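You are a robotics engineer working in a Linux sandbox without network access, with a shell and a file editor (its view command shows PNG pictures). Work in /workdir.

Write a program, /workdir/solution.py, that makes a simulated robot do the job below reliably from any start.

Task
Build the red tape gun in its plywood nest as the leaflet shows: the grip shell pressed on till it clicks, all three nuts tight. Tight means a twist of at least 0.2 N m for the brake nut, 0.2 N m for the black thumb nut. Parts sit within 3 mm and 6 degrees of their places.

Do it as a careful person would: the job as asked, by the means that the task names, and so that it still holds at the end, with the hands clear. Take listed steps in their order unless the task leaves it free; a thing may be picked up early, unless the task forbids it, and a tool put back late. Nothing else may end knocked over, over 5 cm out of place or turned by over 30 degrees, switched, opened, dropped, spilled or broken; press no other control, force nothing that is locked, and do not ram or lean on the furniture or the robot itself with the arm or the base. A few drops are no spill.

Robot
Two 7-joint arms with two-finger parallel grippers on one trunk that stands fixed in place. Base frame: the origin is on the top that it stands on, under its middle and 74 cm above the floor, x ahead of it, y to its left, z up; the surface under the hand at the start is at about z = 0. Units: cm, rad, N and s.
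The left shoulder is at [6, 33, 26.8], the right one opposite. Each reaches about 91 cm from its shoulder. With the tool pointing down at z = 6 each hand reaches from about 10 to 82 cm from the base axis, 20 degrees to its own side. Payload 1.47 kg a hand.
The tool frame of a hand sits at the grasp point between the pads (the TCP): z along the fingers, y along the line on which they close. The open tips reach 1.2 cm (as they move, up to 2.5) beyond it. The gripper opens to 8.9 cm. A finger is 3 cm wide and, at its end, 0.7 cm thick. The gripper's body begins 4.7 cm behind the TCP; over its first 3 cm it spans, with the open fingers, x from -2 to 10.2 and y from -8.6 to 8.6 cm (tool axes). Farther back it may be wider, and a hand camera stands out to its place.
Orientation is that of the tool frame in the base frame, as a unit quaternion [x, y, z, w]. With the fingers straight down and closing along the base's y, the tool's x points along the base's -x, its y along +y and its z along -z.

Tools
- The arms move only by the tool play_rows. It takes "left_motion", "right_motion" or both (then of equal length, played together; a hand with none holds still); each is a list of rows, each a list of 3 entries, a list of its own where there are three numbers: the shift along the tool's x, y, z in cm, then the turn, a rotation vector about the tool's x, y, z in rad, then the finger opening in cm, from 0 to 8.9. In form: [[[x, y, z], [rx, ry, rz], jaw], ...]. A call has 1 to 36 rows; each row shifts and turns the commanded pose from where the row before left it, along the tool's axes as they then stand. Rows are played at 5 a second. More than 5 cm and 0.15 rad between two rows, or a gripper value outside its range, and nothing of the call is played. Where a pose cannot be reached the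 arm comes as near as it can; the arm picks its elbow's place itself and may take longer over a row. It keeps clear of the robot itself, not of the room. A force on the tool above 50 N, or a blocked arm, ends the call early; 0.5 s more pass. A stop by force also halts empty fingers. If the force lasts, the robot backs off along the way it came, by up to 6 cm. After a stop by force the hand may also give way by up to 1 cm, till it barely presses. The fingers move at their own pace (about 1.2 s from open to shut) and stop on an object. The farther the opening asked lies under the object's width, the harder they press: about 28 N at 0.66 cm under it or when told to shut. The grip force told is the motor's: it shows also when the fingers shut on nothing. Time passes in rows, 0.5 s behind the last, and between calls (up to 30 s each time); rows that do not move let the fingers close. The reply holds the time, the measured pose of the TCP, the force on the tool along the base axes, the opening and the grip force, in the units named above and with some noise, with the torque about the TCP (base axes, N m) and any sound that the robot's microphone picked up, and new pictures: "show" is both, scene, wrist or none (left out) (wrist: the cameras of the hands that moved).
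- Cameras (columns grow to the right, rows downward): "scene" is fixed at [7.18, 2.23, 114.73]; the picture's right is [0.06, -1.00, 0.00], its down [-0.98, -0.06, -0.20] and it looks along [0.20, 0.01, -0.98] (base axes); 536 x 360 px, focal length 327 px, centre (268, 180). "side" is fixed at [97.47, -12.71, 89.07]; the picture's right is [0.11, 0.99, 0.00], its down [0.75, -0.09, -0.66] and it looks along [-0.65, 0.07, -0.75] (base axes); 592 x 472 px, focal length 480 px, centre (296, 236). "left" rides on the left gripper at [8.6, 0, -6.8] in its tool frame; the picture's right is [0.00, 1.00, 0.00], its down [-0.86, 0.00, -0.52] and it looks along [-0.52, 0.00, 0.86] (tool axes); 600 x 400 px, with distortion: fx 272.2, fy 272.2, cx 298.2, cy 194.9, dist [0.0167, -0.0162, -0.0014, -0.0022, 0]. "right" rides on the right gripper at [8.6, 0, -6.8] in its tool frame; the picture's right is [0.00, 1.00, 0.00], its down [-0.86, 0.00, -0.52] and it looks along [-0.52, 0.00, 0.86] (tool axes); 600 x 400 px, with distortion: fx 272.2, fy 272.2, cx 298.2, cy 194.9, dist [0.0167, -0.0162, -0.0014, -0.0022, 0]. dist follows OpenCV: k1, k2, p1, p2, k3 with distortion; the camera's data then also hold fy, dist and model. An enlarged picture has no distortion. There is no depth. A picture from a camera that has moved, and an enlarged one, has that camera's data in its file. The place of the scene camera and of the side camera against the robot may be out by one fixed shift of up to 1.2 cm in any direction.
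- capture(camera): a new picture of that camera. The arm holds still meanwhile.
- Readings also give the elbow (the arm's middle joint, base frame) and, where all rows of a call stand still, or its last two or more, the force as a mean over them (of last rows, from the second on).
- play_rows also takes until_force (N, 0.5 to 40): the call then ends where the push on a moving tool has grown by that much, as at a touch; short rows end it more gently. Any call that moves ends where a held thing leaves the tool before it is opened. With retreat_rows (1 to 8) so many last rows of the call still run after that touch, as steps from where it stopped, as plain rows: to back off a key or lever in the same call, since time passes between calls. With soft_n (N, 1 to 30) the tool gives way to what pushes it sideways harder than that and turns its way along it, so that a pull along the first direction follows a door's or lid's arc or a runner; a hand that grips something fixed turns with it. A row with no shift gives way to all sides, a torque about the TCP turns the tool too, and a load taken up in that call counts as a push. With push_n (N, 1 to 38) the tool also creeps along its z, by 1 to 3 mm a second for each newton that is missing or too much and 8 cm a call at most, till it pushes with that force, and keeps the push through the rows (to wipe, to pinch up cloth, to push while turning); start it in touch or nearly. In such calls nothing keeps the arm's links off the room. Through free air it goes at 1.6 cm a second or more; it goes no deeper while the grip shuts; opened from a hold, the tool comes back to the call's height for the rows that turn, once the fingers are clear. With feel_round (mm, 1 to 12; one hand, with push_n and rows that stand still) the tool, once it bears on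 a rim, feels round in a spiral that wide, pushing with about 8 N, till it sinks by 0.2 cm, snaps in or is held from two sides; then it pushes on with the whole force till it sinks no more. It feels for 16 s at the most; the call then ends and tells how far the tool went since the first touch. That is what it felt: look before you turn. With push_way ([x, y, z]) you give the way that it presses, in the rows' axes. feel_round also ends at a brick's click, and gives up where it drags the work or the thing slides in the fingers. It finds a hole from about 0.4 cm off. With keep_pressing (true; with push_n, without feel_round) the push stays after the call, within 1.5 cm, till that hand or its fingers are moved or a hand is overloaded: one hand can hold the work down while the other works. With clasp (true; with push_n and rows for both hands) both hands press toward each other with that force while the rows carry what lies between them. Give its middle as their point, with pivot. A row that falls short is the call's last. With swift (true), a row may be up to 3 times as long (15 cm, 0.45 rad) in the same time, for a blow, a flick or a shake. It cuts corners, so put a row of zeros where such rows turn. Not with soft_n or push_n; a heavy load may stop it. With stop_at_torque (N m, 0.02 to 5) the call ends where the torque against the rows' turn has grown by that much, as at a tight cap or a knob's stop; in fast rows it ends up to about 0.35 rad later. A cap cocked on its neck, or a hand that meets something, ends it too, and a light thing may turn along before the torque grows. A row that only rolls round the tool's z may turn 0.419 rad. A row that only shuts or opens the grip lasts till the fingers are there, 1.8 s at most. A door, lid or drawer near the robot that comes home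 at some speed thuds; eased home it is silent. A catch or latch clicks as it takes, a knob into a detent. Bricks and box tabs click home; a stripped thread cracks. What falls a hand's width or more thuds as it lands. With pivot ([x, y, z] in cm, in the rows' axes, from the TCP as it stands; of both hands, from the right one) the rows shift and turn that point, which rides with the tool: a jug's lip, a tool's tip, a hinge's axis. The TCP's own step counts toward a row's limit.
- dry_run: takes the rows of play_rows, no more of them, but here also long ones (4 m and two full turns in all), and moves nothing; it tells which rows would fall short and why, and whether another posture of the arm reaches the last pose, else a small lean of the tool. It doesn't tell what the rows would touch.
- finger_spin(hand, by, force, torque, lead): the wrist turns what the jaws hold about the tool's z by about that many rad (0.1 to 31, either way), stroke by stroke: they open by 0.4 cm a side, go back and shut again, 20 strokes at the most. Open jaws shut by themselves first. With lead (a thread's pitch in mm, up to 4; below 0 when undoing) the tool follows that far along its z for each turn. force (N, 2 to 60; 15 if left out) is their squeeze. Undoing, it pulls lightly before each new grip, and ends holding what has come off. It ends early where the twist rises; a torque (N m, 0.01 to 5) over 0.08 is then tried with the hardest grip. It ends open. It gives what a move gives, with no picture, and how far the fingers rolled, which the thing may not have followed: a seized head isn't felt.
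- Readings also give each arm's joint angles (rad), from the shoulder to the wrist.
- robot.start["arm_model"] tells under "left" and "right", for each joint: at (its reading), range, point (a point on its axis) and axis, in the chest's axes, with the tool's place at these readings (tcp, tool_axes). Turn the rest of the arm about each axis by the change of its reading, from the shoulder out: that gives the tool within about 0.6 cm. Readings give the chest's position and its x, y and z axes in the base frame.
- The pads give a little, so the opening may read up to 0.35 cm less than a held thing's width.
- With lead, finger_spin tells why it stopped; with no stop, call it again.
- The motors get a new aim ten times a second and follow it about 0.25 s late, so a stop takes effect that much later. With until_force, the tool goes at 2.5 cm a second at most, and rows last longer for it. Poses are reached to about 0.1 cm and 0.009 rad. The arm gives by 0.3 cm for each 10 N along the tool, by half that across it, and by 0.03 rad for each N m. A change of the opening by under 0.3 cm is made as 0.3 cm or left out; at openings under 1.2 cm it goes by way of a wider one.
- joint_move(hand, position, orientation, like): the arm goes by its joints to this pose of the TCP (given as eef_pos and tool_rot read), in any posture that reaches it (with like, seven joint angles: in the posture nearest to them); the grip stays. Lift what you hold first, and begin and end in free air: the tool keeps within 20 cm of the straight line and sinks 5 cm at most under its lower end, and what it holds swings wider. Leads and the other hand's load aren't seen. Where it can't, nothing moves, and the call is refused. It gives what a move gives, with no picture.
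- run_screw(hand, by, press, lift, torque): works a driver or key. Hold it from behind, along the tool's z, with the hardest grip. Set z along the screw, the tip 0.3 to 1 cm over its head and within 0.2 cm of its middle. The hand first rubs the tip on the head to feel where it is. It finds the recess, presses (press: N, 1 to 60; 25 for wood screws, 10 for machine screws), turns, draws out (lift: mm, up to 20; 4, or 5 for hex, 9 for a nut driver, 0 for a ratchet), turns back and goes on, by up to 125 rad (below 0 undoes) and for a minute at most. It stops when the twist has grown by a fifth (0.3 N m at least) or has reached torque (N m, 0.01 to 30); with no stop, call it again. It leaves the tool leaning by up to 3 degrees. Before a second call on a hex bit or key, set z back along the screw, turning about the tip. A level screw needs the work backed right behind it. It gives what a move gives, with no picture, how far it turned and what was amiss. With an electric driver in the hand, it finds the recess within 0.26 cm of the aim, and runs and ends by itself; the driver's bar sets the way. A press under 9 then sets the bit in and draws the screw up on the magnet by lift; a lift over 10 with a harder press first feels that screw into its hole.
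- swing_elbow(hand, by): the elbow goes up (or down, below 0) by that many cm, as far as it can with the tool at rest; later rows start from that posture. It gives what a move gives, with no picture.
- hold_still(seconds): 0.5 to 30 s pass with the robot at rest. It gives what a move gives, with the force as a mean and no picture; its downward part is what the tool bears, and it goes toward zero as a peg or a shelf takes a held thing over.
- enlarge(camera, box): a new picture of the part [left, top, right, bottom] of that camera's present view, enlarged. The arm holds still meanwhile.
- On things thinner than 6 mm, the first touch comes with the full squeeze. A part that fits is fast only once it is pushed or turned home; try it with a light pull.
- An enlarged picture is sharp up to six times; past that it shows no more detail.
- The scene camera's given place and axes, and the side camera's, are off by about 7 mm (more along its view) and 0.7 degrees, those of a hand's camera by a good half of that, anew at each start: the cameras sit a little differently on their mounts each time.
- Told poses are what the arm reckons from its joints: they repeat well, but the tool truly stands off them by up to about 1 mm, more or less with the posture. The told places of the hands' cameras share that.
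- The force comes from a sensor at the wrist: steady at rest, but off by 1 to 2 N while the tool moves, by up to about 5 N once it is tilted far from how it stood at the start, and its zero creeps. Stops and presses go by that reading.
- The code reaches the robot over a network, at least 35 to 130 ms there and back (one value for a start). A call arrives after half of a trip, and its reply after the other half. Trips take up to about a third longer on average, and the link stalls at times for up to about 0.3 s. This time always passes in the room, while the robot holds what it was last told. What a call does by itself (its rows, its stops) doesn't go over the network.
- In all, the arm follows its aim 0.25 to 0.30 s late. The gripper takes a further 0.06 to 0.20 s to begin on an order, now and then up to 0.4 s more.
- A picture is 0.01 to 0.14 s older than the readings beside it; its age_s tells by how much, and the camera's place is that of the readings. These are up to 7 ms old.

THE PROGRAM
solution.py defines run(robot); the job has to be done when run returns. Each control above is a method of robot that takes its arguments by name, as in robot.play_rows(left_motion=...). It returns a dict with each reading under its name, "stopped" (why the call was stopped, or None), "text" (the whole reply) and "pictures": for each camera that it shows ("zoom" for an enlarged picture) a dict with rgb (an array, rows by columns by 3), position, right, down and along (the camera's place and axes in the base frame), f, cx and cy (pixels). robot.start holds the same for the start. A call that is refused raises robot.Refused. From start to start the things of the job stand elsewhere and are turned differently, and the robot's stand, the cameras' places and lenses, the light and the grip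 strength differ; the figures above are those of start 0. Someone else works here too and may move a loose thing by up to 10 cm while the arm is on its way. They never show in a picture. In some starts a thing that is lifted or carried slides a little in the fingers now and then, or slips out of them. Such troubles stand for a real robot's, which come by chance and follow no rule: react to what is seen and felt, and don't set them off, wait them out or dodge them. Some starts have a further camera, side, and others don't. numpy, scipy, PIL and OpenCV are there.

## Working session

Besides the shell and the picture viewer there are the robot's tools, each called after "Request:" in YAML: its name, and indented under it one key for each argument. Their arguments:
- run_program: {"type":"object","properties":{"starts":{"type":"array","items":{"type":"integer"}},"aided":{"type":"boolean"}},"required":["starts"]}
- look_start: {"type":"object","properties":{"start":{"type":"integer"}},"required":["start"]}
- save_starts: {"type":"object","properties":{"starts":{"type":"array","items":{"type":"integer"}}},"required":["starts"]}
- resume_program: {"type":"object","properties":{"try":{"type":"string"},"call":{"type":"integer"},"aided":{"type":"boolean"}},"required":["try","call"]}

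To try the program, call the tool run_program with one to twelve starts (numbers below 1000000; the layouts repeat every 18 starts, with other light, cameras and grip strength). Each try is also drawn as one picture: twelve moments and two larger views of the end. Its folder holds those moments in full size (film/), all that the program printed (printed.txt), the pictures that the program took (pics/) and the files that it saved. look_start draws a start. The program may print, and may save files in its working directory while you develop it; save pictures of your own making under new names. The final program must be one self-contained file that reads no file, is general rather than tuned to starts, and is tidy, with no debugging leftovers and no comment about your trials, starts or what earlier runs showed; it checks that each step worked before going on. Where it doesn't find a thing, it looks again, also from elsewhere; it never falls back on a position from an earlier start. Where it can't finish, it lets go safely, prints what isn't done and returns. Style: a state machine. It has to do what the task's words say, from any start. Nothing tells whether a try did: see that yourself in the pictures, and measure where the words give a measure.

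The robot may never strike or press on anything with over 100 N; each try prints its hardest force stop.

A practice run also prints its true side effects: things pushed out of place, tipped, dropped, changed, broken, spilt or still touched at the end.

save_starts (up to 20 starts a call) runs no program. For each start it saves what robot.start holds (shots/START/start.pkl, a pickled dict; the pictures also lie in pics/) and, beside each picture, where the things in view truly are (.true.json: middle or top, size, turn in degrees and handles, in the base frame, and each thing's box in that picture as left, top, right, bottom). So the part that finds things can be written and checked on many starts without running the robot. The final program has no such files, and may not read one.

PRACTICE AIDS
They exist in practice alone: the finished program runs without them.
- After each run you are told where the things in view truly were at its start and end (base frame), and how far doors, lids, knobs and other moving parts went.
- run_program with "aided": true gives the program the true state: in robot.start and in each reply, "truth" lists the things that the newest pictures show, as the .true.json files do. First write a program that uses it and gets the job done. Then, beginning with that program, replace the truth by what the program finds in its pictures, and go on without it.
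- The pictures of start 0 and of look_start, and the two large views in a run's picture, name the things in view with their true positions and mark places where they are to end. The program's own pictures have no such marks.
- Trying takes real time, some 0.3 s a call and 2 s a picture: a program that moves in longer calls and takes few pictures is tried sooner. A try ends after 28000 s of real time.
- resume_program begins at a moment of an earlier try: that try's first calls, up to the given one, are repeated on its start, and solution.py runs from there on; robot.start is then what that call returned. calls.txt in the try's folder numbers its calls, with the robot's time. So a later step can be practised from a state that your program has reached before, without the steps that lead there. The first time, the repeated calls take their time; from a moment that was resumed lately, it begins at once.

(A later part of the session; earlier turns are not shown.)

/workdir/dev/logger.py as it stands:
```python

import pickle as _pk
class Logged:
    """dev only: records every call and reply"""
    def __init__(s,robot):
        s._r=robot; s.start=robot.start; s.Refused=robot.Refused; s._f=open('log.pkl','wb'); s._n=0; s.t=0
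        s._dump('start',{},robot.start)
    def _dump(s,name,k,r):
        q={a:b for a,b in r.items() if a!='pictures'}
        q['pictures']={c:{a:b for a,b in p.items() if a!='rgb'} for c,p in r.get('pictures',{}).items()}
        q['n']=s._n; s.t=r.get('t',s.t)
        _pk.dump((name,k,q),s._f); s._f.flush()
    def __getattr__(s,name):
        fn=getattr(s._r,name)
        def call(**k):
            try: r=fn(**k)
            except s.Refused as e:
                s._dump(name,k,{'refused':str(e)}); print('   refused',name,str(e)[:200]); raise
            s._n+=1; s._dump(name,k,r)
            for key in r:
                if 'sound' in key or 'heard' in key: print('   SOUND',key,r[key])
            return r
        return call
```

```bash
cd /workdir; cat dev/src/55_grasp.py dev/src/60_finder.py; cat dev/build.py
```

```text
# ---------------------------------------------------------------- where the hand takes a part, and where it lets go

SLOPES = ((0.0,), (0.3, -0.3), (0.8, -0.8), (0.6, -0.6), (1.0, -1.0))
STEEPEST = 1.02
RELEASE_PLAY = 0.7
THIN, THIN_MARGIN = 0.5, -0.1
MOST_DROP, MOST_DROP_ON_TABLE = 2.4, 0.5
STANDS, RIGHTS_ITSELF, LIES_ON_SIDE, LIES_ANYHOW = range(4)
HAND_ATTITUDES = np.array([(turn(x=roll) @ turn(y=pitch) @ UPSIDE_DOWN)[:3, :3] for roll in np.linspace(-0.8, 0.8, 17)
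                           for pitch in np.linspace(-1.01, 1.01, 35)])


@dataclass
class Pick:
    """A grip, tilted about the pads' line and set aside along their width; hold is the part's pose in the tool."""
    grip: Grip
    tilt: float
    aside: float
    tool: np.ndarray
    hold: np.ndarray

    @property
    def opening(self):
        return min(OPEN, self.grip.width + self.grip.play)

    @property
    def overlap(self):
        """How long a stretch of the part both pads bear on."""
        line = np.outer(np.arange(*self.grip.bearing, 0.02), UP)
        points = place(self.hold @ self.grip.axes, [line + (side * self.grip.stagger, 0, 0) for side in (-0.5, 0.5)])
        behind_tips = fingertip(self.grip.width) - points[..., 2]
        return 0.02 * ((np.abs(points[..., 0]) < 1.4) & (behind_tips > 0.1) & (behind_tips < 3.6)).sum(1).min()


@dataclass
class Landing:
    """A part's pose at rest, and how far above it the fingers have to let go."""
    where: np.ndarray
    drop: float


def grasp_of(grip, tilt=0.0, aside=0.0):
    """The tool's pose in the part's axes."""
    return grip.axes @ turn(y=tilt) @ shift(aside, 0.0, grip.depth - fingertip(grip.width))


def is_likely_in_reach(arm, tool):
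    """Whether the arm can be expected to take a pose; it keeps off its feet as if the fingers were wide open."""
    if math.pi - lean(tool) > STEEPEST or abs(arm.polar(tool)[3]) > 2.85 or arm.discomfort(tool) > 1.0:
        return False
    hand = place(tool, gripper(OPEN).shape.skin)[:, :2]
    return all(np.linalg.norm(hand - arm.shoulder * [1, side], axis=1).min() > FOOT_RADIUS + 0.3 for side in (1, -1))


def least_lift(bench, arm, tool, opening, margin, most, skip=()):
    """How far the hand has to stay above this pose to keep the margin there and on its way up, or None."""
    lift = 0.0
    while lift <= most:
        short = margin - bench.room(arm, backed_off(tool, lift), opening, skip)
        if short <= 0.0:
            above = (bench.room(arm, backed_off(tool, lift + rise), opening, skip) for rise in (1.0, 2.5, 5.0, 9.0))
            return lift if all(room >= margin for room in above) else None
        lift += max(0.04, short)
    return None


def strain(bench, arm, tool, opening, skip=()):
    """What speaks against a pose of the hand: a wound-up or straight wrist, a hard reach, and things close by."""
    tight = 0.6 - min(0.6, bench.room(arm, backed_off(tool, 0.6), opening, skip))
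    wrist = 0.15 * arm.polar(tool)[3] ** 2 + 4.0 * max(0.0, LEAST_BEND - arm.bend(tool))
    return wrist + 3.5 * arm.discomfort(tool) + 6.0 * tight


def plan_pick(bench, arm, part, where, grip, tilt, aside, margin=0.12):
    """The pick of a part at where that is as deep as the things round it allow; None if that is too shallow.

    A thin part needs the tips right down on what it lies on.
    """
    tool = where @ grasp_of(grip, tilt, aside)
    pick = Pick(grip, tilt, aside, tool, inverse(tool) @ where)
    if not is_likely_in_reach(arm, backed_off(tool, 1.0)):
        return None
    if np.ptp(grip.bearing) < THIN:
        margin = THIN_MARGIN
    most = part.corners[:, 2].max() - Thing(gripper(round(grip.width, 1)), tool).corners[:, 2].min()
    for opening, skip in ((pick.opening, ()), (grip.width, (part,))):
        lift = least_lift(bench, arm, pick.tool, opening, margin, most, skip)
        if lift is None:
            return None
        pick.tool, most = backed_off(pick.tool, lift), most - lift
    pick.hold = inverse(pick.tool) @ where
    return pick if pick.overlap >= min(0.5, 0.5 * np.ptp(grip.bearing)) else None


def picks(bench, arm, part, slopes):
    """The ways in which the arm might take a part with the fingers at one of these slopes, the best first."""
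    kind, options = part.kind, []
    poses = [part.where]
    if not kind.period and 0.05 < lean(part.where) < 3.0:
        poses = [part.where @ turn(z=math.atan2(part.where[2, 1], part.where[2, 0]))]
    if kind.two_way:
        poses.append(poses[0] @ shift(*kind.middle) @ turn(x=math.pi) @ shift(*-kind.middle))
        poses = [where for where in poses if lean(where) < 2.2]
    for where, grip in itertools.product(poses, kind.grips):
        ups = (where @ grip.axes)[2, :3]
        if abs(ups[1]) > 0.55 or ups[2] > grip.most_upward:
            continue
        for slope, share in itertools.product(slopes, (0.0, 0.5, -0.5, 1.0, -1.0) if grip.slack else (0.0,)):
            pick = plan_pick(bench, arm, part, where, grip, math.atan2(-ups[0], -ups[2]) + slope, share * grip.slack)
            if pick:
                cost = strain(bench, arm, pick.tool, pick.opening, (part,)) + 0.3 * grip.width + 3 * abs(ups[1])
                cost += 1.5 * abs(pick.aside) + 0.3 * np.linalg.norm((grip.axes[:3, 3] - kind.middle)[:2])
                options.append((cost - 2.0 * min(1.5, pick.overlap), pick))
    return [pick for _, pick in sorted(options, key=lambda option: option[0])]


def landings(bench, arm, part, grip, hold, rests, most_drop):
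    """The rests in which the arm might leave a part that it holds in this way, the best first."""
    opening, options = min(OPEN, grip.width + RELEASE_PLAY), []
    for where in rests:
        tool = where @ inverse(hold)
        if is_likely_in_reach(arm, tool):
            drop = least_lift(bench, arm, tool, opening, 0.17, most_drop, (part,))
            if drop is not None:
                cost = drop + strain(bench, arm, backed_off(tool, drop), opening, (part,))
                options.append((cost, Landing(where, drop)))
    return [landing for _, landing in sorted(options, key=lambda option: option[0])]


def turned_alike(kind, where):
    """The poses that look like this one."""
    period = kind.period if kind.period > 1.0 else FULL_TURN / 24
    return [where @ turn(z=angle) for angle in np.arange(0.0, FULL_TURN - 0.01, period)]


def table_rest(kind, grip, hold):
    """The best way to leave a part that is held in this way on the table: its grade, and the pose at the origin."""
    attitudes = np.array([np.eye(3), *(HAND_ATTITUDES @ hold[:3, :3])])
    ups = attitudes[:, 2]
    leans = np.arccos(np.clip(ups[:, 2], -1.0, 1.0))
    further = unit(ups * [1, 1, 0]) * np.sin(leans + 0.4)[:, None] + np.outer(np.cos(leans + 0.4), UP)
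    heights, further_heights = (((kind.middle - kind.shape.corners) @ way.T).max(0) for way in (ups, further))
    hand = Thing(gripper(round(min(OPEN, grip.width + RELEASE_PLAY), 1)), inverse(hold))
    drops = np.maximum(0.0, 0.2 - heights - ((hand.corners - kind.middle) @ ups.T).min(0))
    grades = np.select([leans < 0.01, (leans < 1.25) & (further_heights > heights), np.abs(leans - math.pi / 2) < 0.3],
                       [STANDS, RIGHTS_ITSELF, LIES_ON_SIDE], LIES_ANYHOW)
    is_awkward = (drops > MOST_DROP_ON_TABLE) | (-ups @ hold[2, :3] < math.cos(STEEPEST))
    best = np.argmin(100 * is_awkward + 20 * grades + heights + drops)
    return grades[best], kind.resting(attitudes[best])


def ledge_rests(bench, part, rest, ledge, outline, top):
    """The poses along the rim of a board in which a lying blade has its tail out over the edge."""
    for a, b in zip(outline, np.roll(outline, -1, 0)):
        edge = ledge.where @ shift(*a, top) @ turn(z=math.atan2(a[0] - b[0], b[1] - a[1]))
        for along in np.arange(3.0, np.linalg.norm(b - a) - 2.9, 2.5):
            where = edge @ shift(-2.0, along) @ turn(z=-heading(rest)) @ rest
            if bench.clearance(Thing(part.kind, shift(z=0.6) @ where), (part,)) > 0.4:
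                yield where


def can_be_stood_up(bench, kind, where):
    """Whether one pick would do to get a part from this pose on to its foot."""
    return any(table_rest(kind, pick.grip, pick.hold)[0] == STANDS and arm.bend(pick.tool) > 0.0
               for arm in bench.arms for pick in picks(bench, arm, Thing(kind, where), SLOPES[2]))


# ---------------------------------------------------------------- finding things on the bench

IN_POCKET = (0.1, 0.1, 0.02, 0.002, 0.002, 0.008)
SURE, LIKELY, CONFIRMED = 0.55, 0.22, 0.78
SEARCH_ORDER = (PLATE, ROLL, HUB, WIPER, PAD, BRAKE_NUT, WASHER, THUMB_NUT, THUMB_NUT, SHELL, SLEEVE, SLEEVE,
                ROLLER, GUIDE, SPRING)


def patch(centre, half_x, half_y):
    return at_height(rectangle(-half_x, half_x, -half_y, half_y) + centre[:2], 0.0)


class Finder:
    def __init__(self, bench):
        self.bench = bench
        self.frame = self.nest = self.board = None
        self.loose, self.rounds = [], 0

    @property
    def area(self):
        """Two corners of the part of the table that belongs to this job."""
        middle = self.frame.centre[1]
        return (-6.0, middle - SIDEWAYS), (70.0, middle + SIDEWAYS)

    def add(self, kind, where):
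        self.bench.things.append(Thing(kind, where))
        return self.bench.things[-1]

    def find_frame(self, attempt):
        for middle, toward in ((10.0, math.pi), (-25.0, math.pi), (45.0, math.pi), (10.0, 0.0)):
            views = self.bench.look_with_either(patch(np.array([32.0, middle]), 18.0, 42.0), 42.0,
                                                toward + 0.6 * attempt)
            trials = []
            for seed in seeds_for(FRAME, views, ((0.0, -80.0), (70.0, 80.0)), 5):
                _, where = best_pose(FRAME, shift(-5.5, -1.5), views, seed, 4.0, 0.5)
                trials.append(fit(FRAME, where, views, (1, 1, 0.02, 0.002, 0.002, 0.05), (0.5, 0.3, 0.2, 0.12)))
            where, score = max(trials, key=lambda trial: trial[1], default=(None, 0.0))
            if score > 0.38:
                self.frame, self.nest = self.add(FRAME, where), self.add(NEST, where)
                self.bench.zones.append(Thing(NEXT_BENCH, shift(*self.frame.centre[:2])))
                return
        raise Trouble("the red frame was not found")

    def follow_frame(self, views):
        """Keep up with the frame as it slides in its pocket."""
        last = self.frame.where
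        where, score = fit(FRAME, shift(*last[:2, 3]) @ turn(z=heading(last)), views, IN_POCKET, (0.12, 0.07, 0.04))
        if score > 0.2:
            self.frame.where = where

    def calibrate(self, arm, attempt):
        """Learn from the frame how the camera really sits on the hand."""
        stations = ((math.pi, 24.0, 0.38), (math.pi / 2, 26.0, 0.66), (0.0, 17.0, 0.38), (-math.pi / 2, 26.0, 0.66),
                    (math.pi, 13.0, 0.52))
        looks = (self.bench.look(arm, self.frame.corners, height, toward + 0.6 * attempt, slant)
                 for toward, height, slant in stations)
        views = list(filter(None, looks))
        if len(views) < 3:
            raise Trouble(f"the {arm.hand} camera got too few views of the frame")
        mount, where, score = calibrate(views, self.frame.where, arm.mount)
        if score < 0.4:
            raise Trouble(f"the {arm.hand} camera's views of the frame do not agree")
        arm.mount, arm.calibrated = mount, True
        self.frame.where = self.nest.where = shift(*where[:2, 3]) @ turn(z=heading(where))

    def survey(self):
        """Views of the whole area, each spot from two sides; every further round takes other sides."""
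        cells = []
        for across, (ahead, toward) in itertools.product((-32.0, 0.0, 32.0), ((8, 0.0), (32, math.pi), (56, math.pi))):
            centre = np.array([ahead, self.frame.centre[1] + across])
            outward = math.copysign(1.0, across + 1.0)
            second = {8: -outward, 32: 0.0, 56: 2.0 * outward}[ahead]
            arm = self.bench.by_nearness(np.maximum(centre, (20.0, -math.inf)))[0]
            cells += [(arm is not self.bench.working, arm, centre, side + 1.3 * self.rounds)
                      for side in (toward, second)]
        self.rounds += 1
        views = []
        for _, first, centre, toward in sorted(cells, key=lambda cell: cell[0]):
            arms = sorted(self.bench.arms, key=lambda arm: arm is not first)
            tries = (self.bench.look(arm, patch(centre, 13.0, 17.0), 32.0, toward) for arm in arms)
            views += itertools.islice(filter(None, tries), 1)
        return views

    def find_fixtures(self, views):
        """The leaflet and the peg board, which the arms have to keep clear of."""
        trials, rest = [], LEAFLET.resting(ON_SIDE)
        for across in (-12.0, 0.0, 12.0):
            seed = place(self.frame.where, (30.0, 6.8 + across, 0.0))
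            yaws = heading(self.frame.where) + np.arange(-0.3, 0.31, 0.04)
            _, where = best_pose(LEAFLET, rest, views, seed, 8.0, 0.7, yaws)
            trials.append(fit(LEAFLET, where, views, (1, 1, 0.05, 0.01, 0.01, 0.05), (0.8, 0.5, 0.3, 0.2, 0.1)))
        leaflet, leaflet_score = max(trials, key=lambda trial: trial[1])
        if leaflet_score < 0.4:
            raise Trouble("the leaflet was not found")
        leaflet = self.add(LEAFLET, leaflet)
        trials = []
        for seed in seeds_for(BOARD, views, self.area, 4):
            near = [view for view in views if view.contains(view.project(seed), -50)]
            _, where = best_pose(BOARD, BOARD.resting(), near, seed, 5.0, 0.7)
            trials += [fit(BOARD, where @ turn(z=angle), near, STANDING, (0.6, 0.4, 0.2, 0.1, 0.07))
                       for angle in (0.0, math.pi)]
        board, board_score = max(trials, key=lambda trial: trial[1], default=(None, 0.0))
        if board_score < 0.4:
            self.bench.things.remove(leaflet)
            raise Trouble("the peg board was not found")
        self.board = self.add(BOARD, board)

    def rests_at(self, kind, seed, attitudes):
        """The ways in which a kind can rest near seed: on the table, on a board or on what it is supplied on."""
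        floors = {0.0, kind.perch}
        for thing, top in ((self.board, BOARD_TOP), (self.nest, NEST_TOP)):
            gap = thing.kind.shape.gap(place(inverse(thing.where), [seed + 0.5 * UP]))[0]
            if gap < 2.0:
                floors.add(top)
        return [kind.resting(attitude, floor) for floor in sorted(floors) for attitude in attitudes]

    def is_vacant(self, kind, where):
        """Whether a thing's middle would be outside all known things; a peg may stand in its hole."""
        middle = place(where, [kind.middle])
        return all(thing.kind.shape.gap(place(inverse(thing.where), middle))[0] > -0.25 * (thing is self.board)
                   for thing in self.bench.things)

    def match(self, kind, views, seed, attitudes):
        score, where = find_at(kind, views, seed, self.rests_at(kind, seed, attitudes))
        return (score, where) if score > 0.0 and self.is_vacant(kind, where) else (0.0, None)

    def confirm(self, kind, middle):
        """The score and the pose of a thing near middle, after a close look from several sides."""
        points, views = middle + np.vstack([np.eye(3), -np.eye(3)]) * (kind.radius + 1.5), []
        for toward in (math.pi, 1.0, -1.0):
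            views += self.bench.look_with_either(points, 15.0, toward, 0.52)
        return self.identify(kind, middle, views)

    def identify(self, kind, middle, views):
        """The best fit of a kind in any attitude; an upright one is preferred if it is nearly as good."""
        trials = [self.match(kind, views, middle * [1, 1, 0], [attitude]) for attitude in (UPRIGHT, *kind.attitudes)]
        trials = sorted((trial for trial in trials if trial[0] > 0.0), key=lambda trial: -trial[0])
        for score, where in [fit_leaning(kind, where, views) for _, where in trials[:3]]:
            if lean(where) > 0.05 and self.is_vacant(kind, where) and has_its_colour(kind, where, views):
                trials.append((score, where))
        return max(trials, key=lambda trial: trial[0] * (1.0 if lean(trial[1]) < 0.05 else 0.92), default=(0.0, None))

    def candidates(self, kind, views, area):
        """Scores and poses of what might be a thing of the kind: upright, lying, and then anything that shows."""
        pedestals = itertools.product((-8.3, 8.3), (-5.9, 5.9)) if kind in (PAD, WASHER) else ()
        seeds = seeds_for(kind, views, area, 10)
        upright = [place(self.board.where, (x, y, 0.0)) for x, y in pedestals] + seeds
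        for attitudes, spots in (((UPRIGHT,), upright), (kind.attitudes, seeds[:4])):
            trials = []
            for spot in spots:
                trials.append(self.match(kind, views, spot, attitudes))
                if trials[-1][0] > SURE:
                    yield trials.pop()
            yield from sorted((trial for trial in trials if trial[0] > LIKELY), key=lambda trial: -trial[0])[:3]
        yield from ((0.0, shift(*seed) @ kind.resting()) for seed in seeds[:2])

    def search(self, kind, views, area, is_disturbed=False):
        """The pose of one more part of a kind, or None; what is doubtful or has been disturbed gets a close look."""
        checked = []
        for score, where in self.candidates(kind, views, area):
            middle = place(where, kind.middle)
            if score > SURE and lean(where) < 0.05 and not is_disturbed:
                return where
            if all(np.linalg.norm((middle - other)[:2]) > 1.5 for other in checked):
                checked.append(middle)
                score, where = self.confirm(kind, middle)
                if score > CONFIRMED * kind.clarity:
                    return where
        return None

    def missing(self):
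        """The kinds of the parts that have not been found yet."""
        known = [thing.kind for thing in self.bench.things]
        return [kind for index, kind in enumerate(SEARCH_ORDER)
                if SEARCH_ORDER[:index].count(kind) >= known.count(kind)]

    def add_part(self, kind, where):
        self.loose.append(self.add(kind, where))
        if kind is PLATE and where[2, 3] > 0.5:
            self.add(PLATE_REST, shift(z=-PLATE.perch) @ where)
        return self.loose[-1]

    def take_stock(self):
        """Survey the area for the fixtures and for all parts that are still missing."""
        views = self.survey()
        if not self.board:
            self.find_fixtures(views)
        for kind in self.missing():
            where = self.search(kind, views, self.area)
            if where is not None:
                self.add_part(kind, where)

    def find_again(self, part):
        """Find a part that is not where it was: round about there, or else anywhere; false if it does not show."""
        self.bench.things.remove(part)
        try:
            views = []
            for toward in (math.pi, 1.0, -1.0):
                views += self.bench.look_with_either(patch(part.centre, 14.0, 14.0), 26.0, toward)
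            where = self.search(part.kind, views, (part.centre[:2] - 15.0, part.centre[:2] + 15.0), True)
            if where is None:
                where = self.search(part.kind, self.survey(), self.area, True)
        finally:
            self.bench.things.append(part)
        if where is not None:
            part.where = where
        return where is not None
"""build.py -> final; build.py dev [resume=PATH.pkl] [stop=EXPR] [patch=CODE] [recover=0]"""
import sys,glob,os,base64
src=''.join(open(f).read() for f in sorted(glob.glob('/workdir/dev/src/*.py')))
if len(sys.argv)>1:
    o=dict(a.split('=',1) for a in sys.argv[2:])
    res=base64.b64encode(open(glob.glob(o['resume'])[0],'rb').read()).decode() if 'resume' in o else ''
    src+=f"\nRESUME={res!r}\nRECOVER={o.get('recover','1')}\nSTOP=lambda job,name: {o.get('stop','False')}\ndef PATCH(job): {o.get('patch','pass')}\n"
    if 'extra' in o: src+=open(o['extra']).read()
    src+=open('/workdir/dev/logger.py').read()+'\n'+open(f'/workdir/dev/mains/{sys.argv[1]}.py').read()
compile(src,'solution.py','exec')
open('/workdir/solution.py','w').write(src); print(len(src.splitlines()),'lines')
```

```bash
cd /workdir; python dev/build.py dev; cat dev/mains/dev.py
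```

```text
2248 lines

import pickle, time, io, base64, os, traceback
np.set_printoptions(suppress=True,linewidth=200,precision=3)
G=globals()
class P(pickle.Pickler):
    def persistent_id(s,o):
        if isinstance(o,Logged): return ('robot',)
        if isinstance(o,type) and G.get(o.__name__) is o and o.__module__==Job.__module__: return ('g',o.__name__)
        if isinstance(o,Kind):
            for k,v in G.items():
                if v is o: return ('g',k)
        if isinstance(o,np.ndarray) and o.ndim==3 and o.dtype==np.uint8: return ('z',o.shape)
class U(pickle.Unpickler):
    def persistent_load(s,p): return s.robot if p[0]=='robot' else G[p[1]] if p[0]=='g' else np.zeros(p[1],np.uint8)
NOW={'state':'','n':0,'view':0}
_vi=View.__init__
def _v(self,picture,*a):
    _vi(self,picture,*a); self.raw=picture; self.no=NOW['view']; NOW['view']+=1
    with open('views.pkl','ab') as f:
        pickle.dump(dict(no=self.no,state=NOW['n'],f=picture['f'],cx=picture['cx'],cy=picture['cy'],camera=self.camera,tool=self.hand.where,
                     width=NOW.get('width',8.9)),f)
View.__init__=_v
_bv=Bench.view
def bv(s,arm,pts): NOW['width']=arm.width; return _bv(s,arm,pts)
Bench.view=bv
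_fit=fit
def fit(kind,where,views,spread,blurs=(0.2,0.1,0.05,0.03),axes=None):
    w,sc=_fit(kind,where,views,spread,blurs,axes)
    if spread is ON_PIN: NOW.setdefault('pin',[]).append((sc,w,views))
    elif NOW['state'] not in QUIET:
        R=np.eye(3) if axes is None else axes[:3,:3]
        d=R.T@(place(w,kind.middle)-place(where,kind.middle)); r=R.T@where[:3,:3]@rotation_between(where,w)
        print(f'   fit {kind.name} v{views[0].no} s={sc:.2f} d={d.round(2)} r={r.round(3)}')
        overlay(kind,w,views[0])
    return w,sc
def overlay(kind,w,v):
        im=np.clip(255*(v.raw['rgb']/255.)**0.7,0,255).astype(np.uint8)[:,:,::-1].copy() if not hasattr(v,'im') else v.im
        for u,vv in v.visible_edges(kind.shape,w)[1]: cv2.circle(im,(int(round(u*16)),int(round(vv*16))),10,(0,255,0) if kind is not FRAME else (255,255,0),-1,cv2.LINE_AA,4)
        cv2.putText(im,f"v{v.no} {NOW['state']}",(3,14),0,.5,(0,255,255),1); v.im=im; cv2.imwrite(f'fit_{v.no:03d}.jpg',im)
_sp=Job.sight_placed
def sp(j):
    NOW['pin']=[]; r=_sp(j); P=NOW.pop('pin'); w=j.part.where
    if P and P[-1][2]:
        overlay(j.part.kind,w,P[-1][2][0]); overlay(j.part.kind,w,P[-1][2][-1])
        print(f"   fit {j.part.kind.name} v{P[-1][2][0].no} s={max([p[0] for p in P if p[1] is w]+[0]):.2f} d={(w-j.seat)[:3,3].round(2)} r=[{lean(w):.3f}] all:",' '.join(f'{p[0]:.2f}@{p[1][2,3]-j.seat[2,3]:.1f}' for p in sorted(P,key=lambda p:-p[0])[:6]))
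    return r
Job.sight_placed=sp
_ap=Job.approach
def approach(j):
    r=_ap(j)
    if r==j.locate: p=j.pick; print(f'   pick {j.arm.hand} w={p.grip.width:.2f} tilt={p.tilt:.2f} aside={p.aside:.2f} overlap={p.overlap:.2f} tcp={p.tool[:3,3].round(1)} -> {j.after_grasp.__name__}')
    return r
Job.approach=approach
_fh=Arm.feel_for_hole
def fh(s,w):
    a=s.tool[:3,3].copy(); _fh(s,w); print('   FEEL moved',(s.tool[:3,3]-a).round(2),'in tool axes',((s.tool[:3,3]-a)@s.tool[:3,:3]).round(2),s._stop)
Arm.feel_for_hole=fh
_rd=Arm.read
def rd(s,reply):
    s._stop=(reply.get('stopped') or '')[:110]; _rd(s,reply)
    if 'fingers rolled' in reply: print('   spin',reply['fingers rolled'],s.tool[:3,3].round(2),s._stop)
    elif NOW['state']=='snap' and s.force[2]>4: print('   press',s.tool[2,3],s.force)
    return reply
Arm.read=rd
QUIET=('find_frame','calibrate','take_stock','seek')
_follow=Arm.follow
def follow(s,wp,step=4.0,**o):
    r=_follow(s,wp,step,**o)
    if NOW['state'] in ('engage','lower','set_down','nudge') or r:
        print(f'   mv {s.hand[0]} to z={wp[-1][2,3]:.2f} err={(s.tool[:3,3]-wp[-1][:3,3]).round(2)} rot={(wp[-1][:3,:3]@rotation_between(wp[-1],s.tool)).round(3)} F={s.force} w={s.width} {"TOUCH" if r and "as much as was asked" in r else r or ""}')
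    return r
Arm.follow=follow
_search=Finder.search
def search(s,kind,*a):
    t=time.process_time(); p=_search(s,kind,*a); print('   search',kind.name,None if p is None else (place(p,kind.middle).round(1),round(lean(p),2)),round(time.process_time()-t)); return p
Finder.search=search
_conf=Finder.confirm
def conf(s,kind,w):
    t=time.process_time(); r=_conf(s,kind,w); print('   confirm',kind.name,w.round(1),round(r[0],2),r[1] is not None and (place(r[1],kind.middle).round(1),r[1][2,:3].round(2)),f"v{NOW['view']-1} {time.process_time()-t:.0f}s"); return r
Finder.confirm=conf
_cal=calibrate
def calibrate(views,frame,mount):
    m,w,sc=_cal(views,frame,mount); print('   calib',len(views),(inverse(CAMERA_MOUNT)@m)[:3,3].round(2),rotation_between(CAMERA_MOUNT,m).round(3),w[:3,3].round(2),round(heading(w),4),round(sc,2)); return m,w,sc
def run(robot):
    import sys
    out=sys.stdout; sys.stdout=open('out.txt','w')
    try: run2(robot)
    except Exception: traceback.print_exc(file=sys.stdout); print('CRASH')
    sys.stdout.close(); sys.stdout=out
    print(''.join([l[:160].rstrip()+'\n' for l in open('out.txt') if l.startswith(('TROUBLE','CRASH','The tape','Not done','In doubt'))][-8:]),'last:',NOW['state'],NOW['n'])
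def run2(robot):
    robot=Logged(robot)
    if RESUME:
        u=U(io.BytesIO(base64.b64decode(RESUME))); u.robot=robot; job,name,robot._n=u.load(); state=getattr(job,name)
        r=robot.hold_still(seconds=0.5)
        PATCH(job)
        for a in job.bench.arms: a.read(r)
    else:
        job=Job(robot); state=job.start
    while state:
        name=state.__name__; NOW['state']=name; NOW['n']=robot._n
        with open(f'st_{robot._n:04d}_{name}.pkl','wb') as f: P(f).dump((job,name,robot._n))
        print(f'[{robot._n} t={robot.t} cpu={time.process_time():.0f}] {name} {job.step.kind.name if job.done<len(STEPS) else ""}',flush=True)
        if STOP(job,name): break
        try: state=state()
        except (Trouble,robot.Refused) as e:
            print('TROUBLE',job.step.kind.name if job.done<len(STEPS) else '',name,str(e)[:110])
            if not RECOVER: break
            state=job.after_trouble(state,e)
```

Request:
run_program:
  starts: [7,16,14,13]
  aided: true

```text
start 7: the program ran to its end; ended at 1563 s after 734 calls; force stops 0; side effects: none; picture: runs/024_start7/film.png
truly, at the start (base frame, cm): brake pad middle [20.1, 46.5, 2.0], turned -92.0 degrees; tape hub middle [16.4, 9.7, 2.0], turned -147.0 degrees; blue tape roll middle [7.1, -20.8, 2.4], turned 91.0 degrees; brake spring middle [42.9, 31.0, 0.6], turned -155.0 degrees; brass washer middle [19.7, 34.7, 2.0], turned -92.0 degrees; tape guide middle [21.7, 24.3, 2.5], turned -110.0 degrees; tape wiper middle [25.9, 33.9, 3.5], turned -153.0 degrees; rubber roller middle [38.9, 36.6, 3.5], turned -40.0 degrees; spacer sleeve middle [46.5, 48.8, 2.6], turned -75.0 degrees; spacer sleeve middle [42.7, 41.7, 0.6], turned -92.0 degrees; side plate middle [44.8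, -9.3, 1.4], turned -77.0 degrees; brake nut middle [20.4, -1.6, 0.8], turned 165.0 degrees; black thumb nut middle [25.1, -23.7, 0.8], turned -106.0 degrees; black thumb nut middle [6.5, -7.9, 0.8], turned 160.0 degrees; grip shell middle [40.2, -28.4, 0.9], turned 62.0 degrees; tape gun frame middle [36.5, 14.1, 5.0], turned -90.0 degrees
truly, at the end (base frame, cm): brake pad middle [31.5, 7.3, 1.4], turned -179.0 degrees; tape hub middle [31.5, 7.4, 3.6], turned -131.0 degrees; blue tape roll middle [31.5, 7.2, 4.2], turned 137.0 degrees; brake spring middle [31.4, 7.3, 6.2], turned -143.0 degrees; brass washer middle [31.5, 7.4, 7.0], turned 11.0 degrees; tape guide middle [41.2, 10.8, 3.7], turned -90.0 degrees; tape wiper middle [43.2, 3.4, 3.9], turned -90.0 degrees; rubber roller middle [40.7, 8.6, 3.7], turned -69.0 degrees; spacer sleeve middle [37.9, 13.6, 3.8], turned -103.0 degrees; spacer sleeve middle [39.7, 3.8, 3.8], turned -8.0 degrees; side plate middle [40.4, 8.7, 6.5], turned -89.0 degrees; brake nut middle [31.5, 7.4, 7.9], turned 159.0 degrees; black thumb nut middle [39.7, 3.8, 7.4], turned -96.0 degrees; black thumb nut middle [37.9, 13.6, 7.5], turned 172.0 degrees; grip shell middle [32.6, 19.9, 3.6], turned 90.0 degrees; blue candle bulb box middle [25.5, -89.5, 5.0], turned -94.0 degrees
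The tape gun is built.
 last: report 734

start 16: the program ran to its end; ended at 1842 s after 871 calls; force stops 0; side effects: none; picture: runs/024_start16/film.png
truly, at the start (base frame, cm): brake pad middle [23.6, 39.6, 2.0], turned -93.0 degrees; tape hub middle [15.1, 3.3, 2.0], turned -113.0 degrees; blue tape roll middle [3.1, -14.7, 2.4], turned -147.0 degrees; brake spring middle [13.7, 24.7, 0.6], turned 77.0 degrees; brass washer middle [23.0, 27.8, 2.0], turned -93.0 degrees; tape guide middle [27.5, 32.7, 3.5], turned -178.0 degrees; tape wiper middle [45.3, 31.9, 0.9], turned 63.0 degrees; rubber roller middle [52.7, 35.9, 2.5], turned -124.0 degrees; spacer sleeve middle [43.0, 15.8, 2.6], turned -81.0 degrees; spacer sleeve middle [17.3, 17.4, 2.6], turned -154.0 degrees; side plate middle [33.9, -24.4, 1.4], turned -59.0 degrees; brake nut middle [42.8, -7.1, 0.8], turned 50.0 degrees; black thumb nut middle [20.1, -42.5, 0.8], turned 29.0 degrees; black thumb nut middle [25.6, -13.4, 0.8], turned 117.0 degrees; grip shell middle [18.0, -30.6, 0.9], turned -172.0 degrees; tape gun leaflet middle [56.4, 8.0, 13.3], turned -90.0 degrees
truly, at the end (base frame, cm): brake pad middle [26.5, -2.6, 1.4], turned -123.0 degrees; tape hub middle [26.5, -2.7, 3.6], turned -98.0 degrees; blue tape roll middle [26.5, -2.7, 4.2], turned -72.0 degrees; brake spring middle [26.5, -2.6, 6.2], turned 90.0 degrees; brass washer middle [26.5, -2.7, 7.0], turned -172.0 degrees; tape guide middle [36.2, 0.7, 3.7], turned -90.0 degrees; tape wiper middle [38.2, -6.6, 3.9], turned -90.0 degrees; rubber roller middle [35.7, -1.4, 3.7], turned -167.0 degrees; spacer sleeve middle [32.9, 3.6, 3.8], turned -51.0 degrees; spacer sleeve middle [34.7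, -6.2, 3.8], turned 145.0 degrees; side plate middle [35.4, -1.3, 6.5], turned -89.0 degrees; brake nut middle [26.5, -2.7, 7.9], turned -79.0 degrees; black thumb nut middle [32.9, 3.6, 7.5], turned 159.0 degrees; black thumb nut middle [34.7, -6.2, 7.4], turned 114.0 degrees; grip shell middle [27.6, 9.8, 3.6], turned 90.0 degrees; brown bulb tray middle [29.0, -80.5, 4.0], turned -90.0 degrees
The tape gun is built.
 last: report 871

start 14: the program ran to its end; ended at 1523 s after 742 calls; force stops 0; side effects: none; picture: runs/024_start14/film.png
truly, at the start (base frame, cm): brake pad middle [27.5, 58.0, 2.0], turned -90.0 degrees; tape hub middle [20.6, 22.2, 2.0], turned -39.0 degrees; blue tape roll middle [16.7, -2.5, 2.4], turned 32.0 degrees; brake spring middle [17.5, 32.9, 0.6], turned 28.0 degrees; brass washer middle [27.5, 46.2, 2.0], turned -90.0 degrees; tape guide middle [13.5, 57.2, 2.5], turned -107.0 degrees; tape wiper middle [47.7, 67.9, 2.5], turned 26.0 degrees; rubber roller middle [14.3, 41.6, 2.5], turned -66.0 degrees; spacer sleeve middle [34.9, 38.8, 2.6], turned -128.0 degrees; spacer sleeve middle [23.1, 65.1, 2.6], turned 0.0 degrees; side plate middle [42.1, -0.2, 1.4], turned -97.0 degrees; brake nut middle [48.3, 15.4, 0.8], turned -6.0 degrees; black thumb nut middle [13.4, -15.0, 0.8], turned -61.0 degrees; black thumb nut middle [44.1, -12.6, 0.8], turned -122.0 degrees; grip shell middle [34.8, -19.1, 0.9], turned 36.0 degrees; plate rest middle [42.4, -0.3, 0.6], turned -97.0 degrees
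truly, at the end (base frame, cm): brake pad middle [31.5, 17.3, 1.4], turned -164.0 degrees; tape hub middle [31.5, 17.3, 3.6], turned -10.0 degrees; blue tape roll middle [31.5, 17.3, 4.2], turned 64.0 degrees; brake spring middle [31.5, 17.3, 6.2], turned 134.0 degrees; brass washer middle [31.5, 17.3, 7.0], turned -150.0 degrees; tape guide middle [41.2, 20.7, 3.7], turned -89.0 degrees; tape wiper middle [43.3, 13.4, 3.9], turned -89.0 degrees; rubber roller middle [40.7, 18.6, 3.7], turned -138.0 degrees; spacer sleeve middle [39.8, 13.8, 3.8], turned -111.0 degrees; spacer sleeve middle [37.8, 23.6, 3.8], turned -89.0 degrees; side plate middle [40.4, 18.7, 6.5], turned -90.0 degrees; brake nut middle [31.5, 17.3, 7.9], turned 115.0 degrees; black thumb nut middle [37.9, 23.5, 7.5], turned -21.0 degrees; black thumb nut middle [39.8, 13.8, 7.4], turned -124.0 degrees; grip shell middle [32.6, 29.8, 3.6], turned 90.0 degrees; blue candle bulb box middle [25.5, -79.5, 5.0], turned -94.0 degrees
TROUBLE grip shell engage the grip shell did not go on
The tape gun is built.
 last: report 742

start 13: the program ran to its end; ended at 1821 s after 1162 calls; force stops 0; side effects: none; picture: runs/024_start13/film.png
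truly, at the start (base frame, cm): brake pad middle [26.7, 27.1, 2.0], turned -88.0 degrees; tape hub middle [14.0, -10.5, 2.0], turned 22.0 degrees; blue tape roll middle [11.7, -48.0, 2.4], turned 169.0 degrees; brake spring middle [23.2, -8.0, 0.6], turned 108.0 degrees; brass washer middle [27.0, 15.3, 2.0], turned -88.0 degrees; tape guide middle [55.2, 25.3, 2.5], turned 52.0 degrees; tape wiper middle [17.7, 9.0, 2.5], turned 27.0 degrees; rubber roller middle [45.9, 37.0, 2.5], turned 0.0 degrees; spacer sleeve middle [39.1, 42.0, 2.6], turned 83.0 degrees; spacer sleeve middle [32.6, 9.1, 1.5], turned -168.0 degrees; side plate middle [46.3, -30.7, 1.4], turned -105.0 degrees; brake nut middle [63.0, -42.7, 0.8], turned 163.0 degrees; black thumb nut middle [56.3, -30.9, 0.8], turned 123.0 degrees; black thumb nut middle [34.3, -26.4, 0.8], turned 69.0 degrees; grip shell middle [37.8, -43.0, 0.9], turned -88.0 degrees; peg board middle [35.1, 21.3, 1.2], turned -88.0 degrees
truly, at the end (base frame, cm): brake pad middle [26.7, 27.1, 2.0], turned -88.0 degrees; tape hub middle [14.0, -10.5, 2.0], turned 22.0 degrees; blue tape roll middle [11.7, -48.0, 2.4], turned 169.0 degrees; brake spring middle [23.2, -8.0, 0.6], turned 108.0 degrees; brass washer middle [27.0, 15.3, 2.0], turned -88.0 degrees; tape guide middle [55.2, 25.3, 2.5], turned 52.0 degrees; tape wiper middle [17.7, 9.0, 2.5], turned 27.0 degrees; rubber roller middle [45.9, 37.0, 2.5], turned 0.0 degrees; spacer sleeve middle [39.1, 42.0, 2.6], turned 83.0 degrees; spacer sleeve middle [32.6, 9.1, 1.5], turned -168.0 degrees; side plate middle [46.3, -30.7, 1.4], turned -105.0 degrees; brake nut middle [63.0, -42.7, 0.8], turned 163.0 degrees; black thumb nut middle [56.3, -30.9, 0.8],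 turned 123.0 degrees; black thumb nut middle [34.3, -26.4, 0.8], turned 69.0 degrees; grip shell middle [37.8, -12.3, 2.9], turned -8.0 degrees; short divider middle [28.0, -65.5, 3.9], turned -90.0 degrees
TROUBLE grip shell grasp the fingers met something on their way to the grip shell
TROUBLE grip shell seek the left arm was stopped on its way: left hand out of reach, approached as far as the arm can: row 5 (row 5: t
TROUBLE grip shell seek the left arm was stopped on its way: left hand out of reach, approached as far as the arm can: row 3 (row 3: t
TROUBLE grip shell seek the left arm was stopped on its way: left hand out of reach, approached as far as the arm can: row 1 (row 1: t
TROUBLE grip shell seek the grip shell was not found again
TROUBLE grip shell seek the grip shell was not found again
TROUBLE grip shell seek the left arm was stopped on its way: left hand out of reach, approached as far as the arm can: row 3 (row 3: t
Not done, still to fit: grip shell, tape wiper, tape guide, rubber roller, spacer sleeve, spacer sleeve, side plate, black thumb nut, black thumb nut, brake pad
 last: report 1162
```

```bash
cd /workdir; cat runs/024_start13/out.txt | cut -c1-260 | head -150
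```

```text
[0 t=0.0 cpu=0] start grip shell
[2 t=2.3 cpu=0] find_frame grip shell
[7 t=10.7 cpu=3] calibrate grip shell
   calib 5 [ 0.16  0.09 -0.39] [-0.003 -0.007  0.001] [ 31.46 -12.69   0.01] -0.0023 0.6
   calib 5 [-0.11  0.12  0.46] [-0.003  0.005 -0.004] [ 31.48 -12.73   0.  ] 0.0004 0.61
[48 t=80.6 cpu=4] take_stock grip shell
   search side plate (array([ 46.3, -30.7,   1.3]), 0.0) 4
   search tape roll (array([ 11.7, -48.1,   2.4]), 0.0) 0
   search tape hub (array([ 14.1, -10.6,   2. ]), 0.0) 0
   search tape wiper (array([17.6,  9. ,  2.5]), 0.0) 3
   search brake pad (array([26.8, 27.1,  2. ]), 0.0) 0
   confirm brake nut [ 63.  -42.7   0.7] 0.73 (array([ 63. , -42.6,   0.7]), array([-0., -0.,  1.])) v31 2s
   search brake nut (array([ 63. , -42.6,   0.7]), 0.0) 3
   confirm brass washer [27.1 15.3  2. ] 0.73 (array([27. , 15.3,  2. ]), array([-0., -0.,  1.])) v34 1s
   search brass washer (array([27. , 15.3,  2. ]), 0.0) 2
   confirm black thumb nut [ 56.4 -30.9   0.7] 0.66 (array([ 56.3, -30.9,   0.7]), array([-0., -0.,  1.])) v37 3s
   search black thumb nut (array([ 56.3, -30.9,   0.7]), 0.0) 3
   confirm black thumb nut [ 34.4 -26.3   0.8] 0.7 (array([ 34.3, -26.4,   0.7]), array([-0.,  0.,  1.])) v40 2s
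   search black thumb nut (array([ 34.3, -26.4,   0.7]), 0.0) 3
   confirm grip shell [ 37.7 -42.9   0.9] 0.73 (array([ 37.8, -43. ,   0.9]), array([ 0.  , -0.05,  1.  ])) v43 3s
   search grip shell (array([ 37.8, -43. ,   0.9]), 0.05) 6
   confirm spacer sleeve [39.2 41.9  2.6] 0.76 (array([39.1, 41.9,  2.6]), array([-0.,  0.,  1.])) v46 2s
   search spacer sleeve (array([39.1, 41.9,  2.6]), 0.0) 2
   confirm spacer sleeve [32.6  9.1  1.5] 0.74 (array([32.6,  9.1,  1.5]), array([-0.02,  0.94,  0.35])) v49 3s
   search spacer sleeve (array([32.6,  9.1,  1.5]), 1.22) 8
   confirm rubber roller [46.  37.   2.5] 0.63 (array([45.9, 37. ,  2.5]), array([ 0., -0.,  1.])) v52 2s
   search rubber roller (array([45.9, 37. ,  2.5]), 0.0) 2
   confirm tape guide [55.1 25.3  2.5] 0.67 (array([55.1, 25.3,  2.5]), array([0., 0., 1.])) v55 4s
   search tape guide (array([55.1, 25.3,  2.5]), 0.0) 17
   confirm brake spring [23.2 -8.   0.6] 0.65 (array([23.2, -8. ,  0.6]), array([0., 0., 1.])) v58 2s
   search brake spring (array([23.2, -8. ,  0.6]), 0.0) 2
[203 t=421.9 cpu=66] choose_part grip shell
[203 t=421.9 cpu=66] approach grip shell
   pick right w=3.40 tilt=0.00 aside=0.00 overlap=1.12 tcp=[ 37.7 -43.    2.9] -> carry
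[208 t=437.3 cpu=66] locate grip shell
   fit grip shell v59 s=0.47 d=[-0.03  0.03 -0.01] r=[-0.001 -0.001  0.001]
   fit grip shell v60 s=0.39 d=[ 0.03 -0.02 -0.03] r=[-0.002 -0.001 -0.   ]
[211 t=438.7 cpu=66] grasp grip shell
[215 t=445.3 cpu=66] carry grip shell
   mv r to z=8.37 err=[  6.14 -10.16   5.01] rot=[ 0.005  0.01  -0.744] F=[-0.4 -0.2 -0.2] w=0.0 stopped in row 21 (right hand): the held thing left the tool; the commanded pose is now the measured one
TROUBLE grip shell carry the right arm was stopped on its way: stopped in row 21 (right hand): the held thing left the tool; the comman
Trouble in carry: the right arm was stopped on its way: stopped in row 21 (right hand): the held thing left the tool; the commanded pose is now the measured one
[217 t=450.1 cpu=66] recover grip shell
[219 t=453.6 cpu=66] seek grip shell
   confirm grip shell [ 47.4 -25.4   0.8] 0.0 False v66 2s
   confirm grip shell [ 53.4 -25.4   0.8] 0.0 False v69 2s
   search grip shell None 14
   confirm grip shell [  9.6 -42.8   0.8] 0.0 False v90 2s
   confirm grip shell [ 11.2 -48.4   0.8] 0.0 False v93 2s
   search grip shell None 15
TROUBLE grip shell seek the grip shell was not found again
Trouble in seek: the grip shell was not found again
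[332 t=665.5 cpu=97] recover grip shell
[334 t=669.7 cpu=97] seek grip shell
   confirm grip shell [ 56.5 -23.7   0.8] 0.0 False v99 2s
   confirm grip shell [ 47.8 -25.4   0.8] 0.0 False v102 2s
   confirm grip shell [ 53.4 -23.8   0.8] 0.0 False v105 2s
   search grip shell None 16
   confirm grip shell [-6.  -3.3  1.7] 0.53 (array([-7.1, -2.6,  1.8]), array([-0.01,  1.  , -0.09])) v125 6s
   search grip shell (array([-7.1, -2.6,  1.8]), 1.66) 14
[447 t=888.7 cpu=129] approach grip shell
   pick left w=1.75 tilt=2.83 aside=0.00 overlap=2.54 tcp=[-7.  -6.6  3.2] -> set_down
[464 t=921.9 cpu=132] locate grip shell
   fit grip shell v126 s=0.31 d=[ 0.33 -0.12 -0.  ] r=[-0.     0.     0.001]
   fit grip shell v127 s=0.23 d=[ 0.21 -0.2  -0.  ] r=[ 0.     0.    -0.014]
[467 t=923.1 cpu=132] grasp grip shell
   mv l to z=3.16 err=[ 0.06 -0.    0.83] rot=[ 0.001 -0.002  0.002] F=[ 0.1  0.2 -0.1] w=2.95 left hand out of reach, approached as far as the arm can: row 9 (row 9: the arm would meet the robot's body; short by 0.4 cm and 0.0 rad)
TROUBLE grip shell grasp the fingers met something on their way to the grip shell
Trouble in grasp: the fingers met something on their way to the grip shell
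[469 t=927.2 cpu=132] recover grip shell
[471 t=930.1 cpu=132] seek grip shell
   confirm grip shell [-20.   -9.7   0.8] 0.0 False v129 4s
   confirm grip shell [-26.1 -18.    0.8] 0.0 False v129 4s
   confirm grip shell [-21.7 -10.3   1.6] 0.0 False v129 4s
   mv l to z=16.06 err=[ 7.09 -2.27 19.9 ] rot=[0.004 0.001 0.098] F=[ 0.1 -0.7 -0.2] w=2.95 left hand out of reach, approached as far as the arm can: row 5 (row 5: the arm would meet the robot's body; short by 3.6 cm and 0.052 rad)
TROUBLE grip shell seek the left arm was stopped on its way: left hand out of reach, approached as far as the arm can: row 5 (row 5: t
Trouble in seek: the left arm was stopped on its way: left hand out of reach, approached as far as the arm can: row 5 (row 5: the arm would meet the robot's body; short by 3.6 cm and 0.052 rad)
[609 t=1039.6 cpu=152] recover grip shell
[611 t=1041.7 cpu=152] seek grip shell
   mv l to z=15.82 err=[ 6.38 -1.78 20.12] rot=[-0.001  0.002 -0.006] F=[ 0.3 -0.8 -0.1] w=2.95 left hand out of reach, approached as far as the arm can: row 3 (row 3: the arm would meet the robot's body; short by 3.0 cm and 0.0 rad)
TROUBLE grip shell seek the left arm was stopped on its way: left hand out of reach, approached as far as the arm can: row 3 (row 3: t
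Trouble in seek: the left arm was stopped on its way: left hand out of reach, approached as far as the arm can: row 3 (row 3: the arm would meet the robot's body; short by 3.0 cm and 0.0 rad)
[677 t=1110.6 cpu=160] recover grip shell
[679 t=1112.7 cpu=160] seek grip shell
   confirm grip shell [-5.6  4.   0.8] 0.0 False v135 2s
   mv l to z=15.82 err=[10.95 -4.43  3.47] rot=[-0.    -0.003  0.314] F=[ 0.  -0.8 -0.2] w=2.95 left hand out of reach, approached as far as the arm can: row 1 (row 1: the arm would meet the robot's body; short by 1.6 cm and 0.035 rad)
TROUBLE grip shell seek the left arm was stopped on its way: left hand out of reach, approached as far as the arm can: row 1 (row 1: t
Trouble in seek: the left arm was stopped on its way: left hand out of reach, approached as far as the arm can: row 1 (row 1: the arm would meet the robot's body; short by 1.6 cm and 0.035 rad)
[752 t=1196.0 cpu=168] recover grip shell
[754 t=1198.1 cpu=168] seek grip shell
   confirm grip shell [-5.3  2.4  1. ] 0.0 False v137 3s
   confirm grip shell [8.  0.5 0.8] 0.0 False v140 2s
   confirm grip shell [-13.2   7.7   0.8] 0.0 False v141 3s
   search grip shell None 14
   confirm grip shell [ 13.6 -49.7   0.8] 0.0 False v162 2s
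   confirm grip shell [ 72.5 -45.4   1.6] 0.0 False v165 2s
   confirm grip shell [ 68.8 -40.8   0.8] 0.0 False v168 2s
   confirm grip shell [6.  0.4 0.8] 0.0 False v171 2s
   search grip shell None 17
TROUBLE grip shell seek the grip shell was not found again
Trouble in seek: the grip shell was not found again
[934 t=1481.4 cpu=201] recover grip shell
[936 t=1485.7 cpu=201] seek grip shell
   confirm grip shell [-5.2  2.4  2.2] 0.0 False v173 4s
   confirm grip shell [8.  0.5 0.8] 0.0 False v176 2s
   confirm grip shell [ 6.4 -9.9  0.8] 0.0 False v179 2s
   search grip shell None 13
   confirm grip shell [ 69.6 -37.2   0.8] 0.0 False v200 2s
   confirm grip shell [ 64.8 -40.8   0.8] 0.0 False v203 2s
   search grip shell None 13
TROUBLE grip shell seek the grip shell was not found again
Trouble in seek: the grip shell was not found again
[1098 t=1736.6 cpu=230] recover grip shell
[1100 t=1740.6 cpu=230] seek grip shell
   mv l to z=15.82 err=[ 5.79 -1.59 20.24] rot=[-0.002  0.     0.004] F=[-0.3 -1.   0.4] w=2.95 left hand out of reach, approached as far as the arm can: row 3 (row 3: the arm would meet the robot's body; short by 2.4 cm and 0.0 rad)
TROUBLE grip shell seek the left arm was stopped on its way: left hand out of reach, approached as far as the arm can: row 3 (row 3: t
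Trouble in seek: the left arm was stopped on its way: left hand out of reach, approached as far as the arm can: row 3 (row 3: the arm would meet the robot's body; short by 2.4 cm and 0.0 rad)
[1157 t=1810.2 cpu=240] give_up grip shell
[1157 t=1810.2 cpu=240] finish grip shell
[1162 t=1821.2 cpu=240] report grip shell
Not done, still to fit: grip shell, tape wiper, tape guide, rubber roller, spacer sleeve, spacer sleeve, side plate, black thumb nut, black thumb nut, brake pad, tape hub, tape roll, brake spring, brass washer, brake nut.
```

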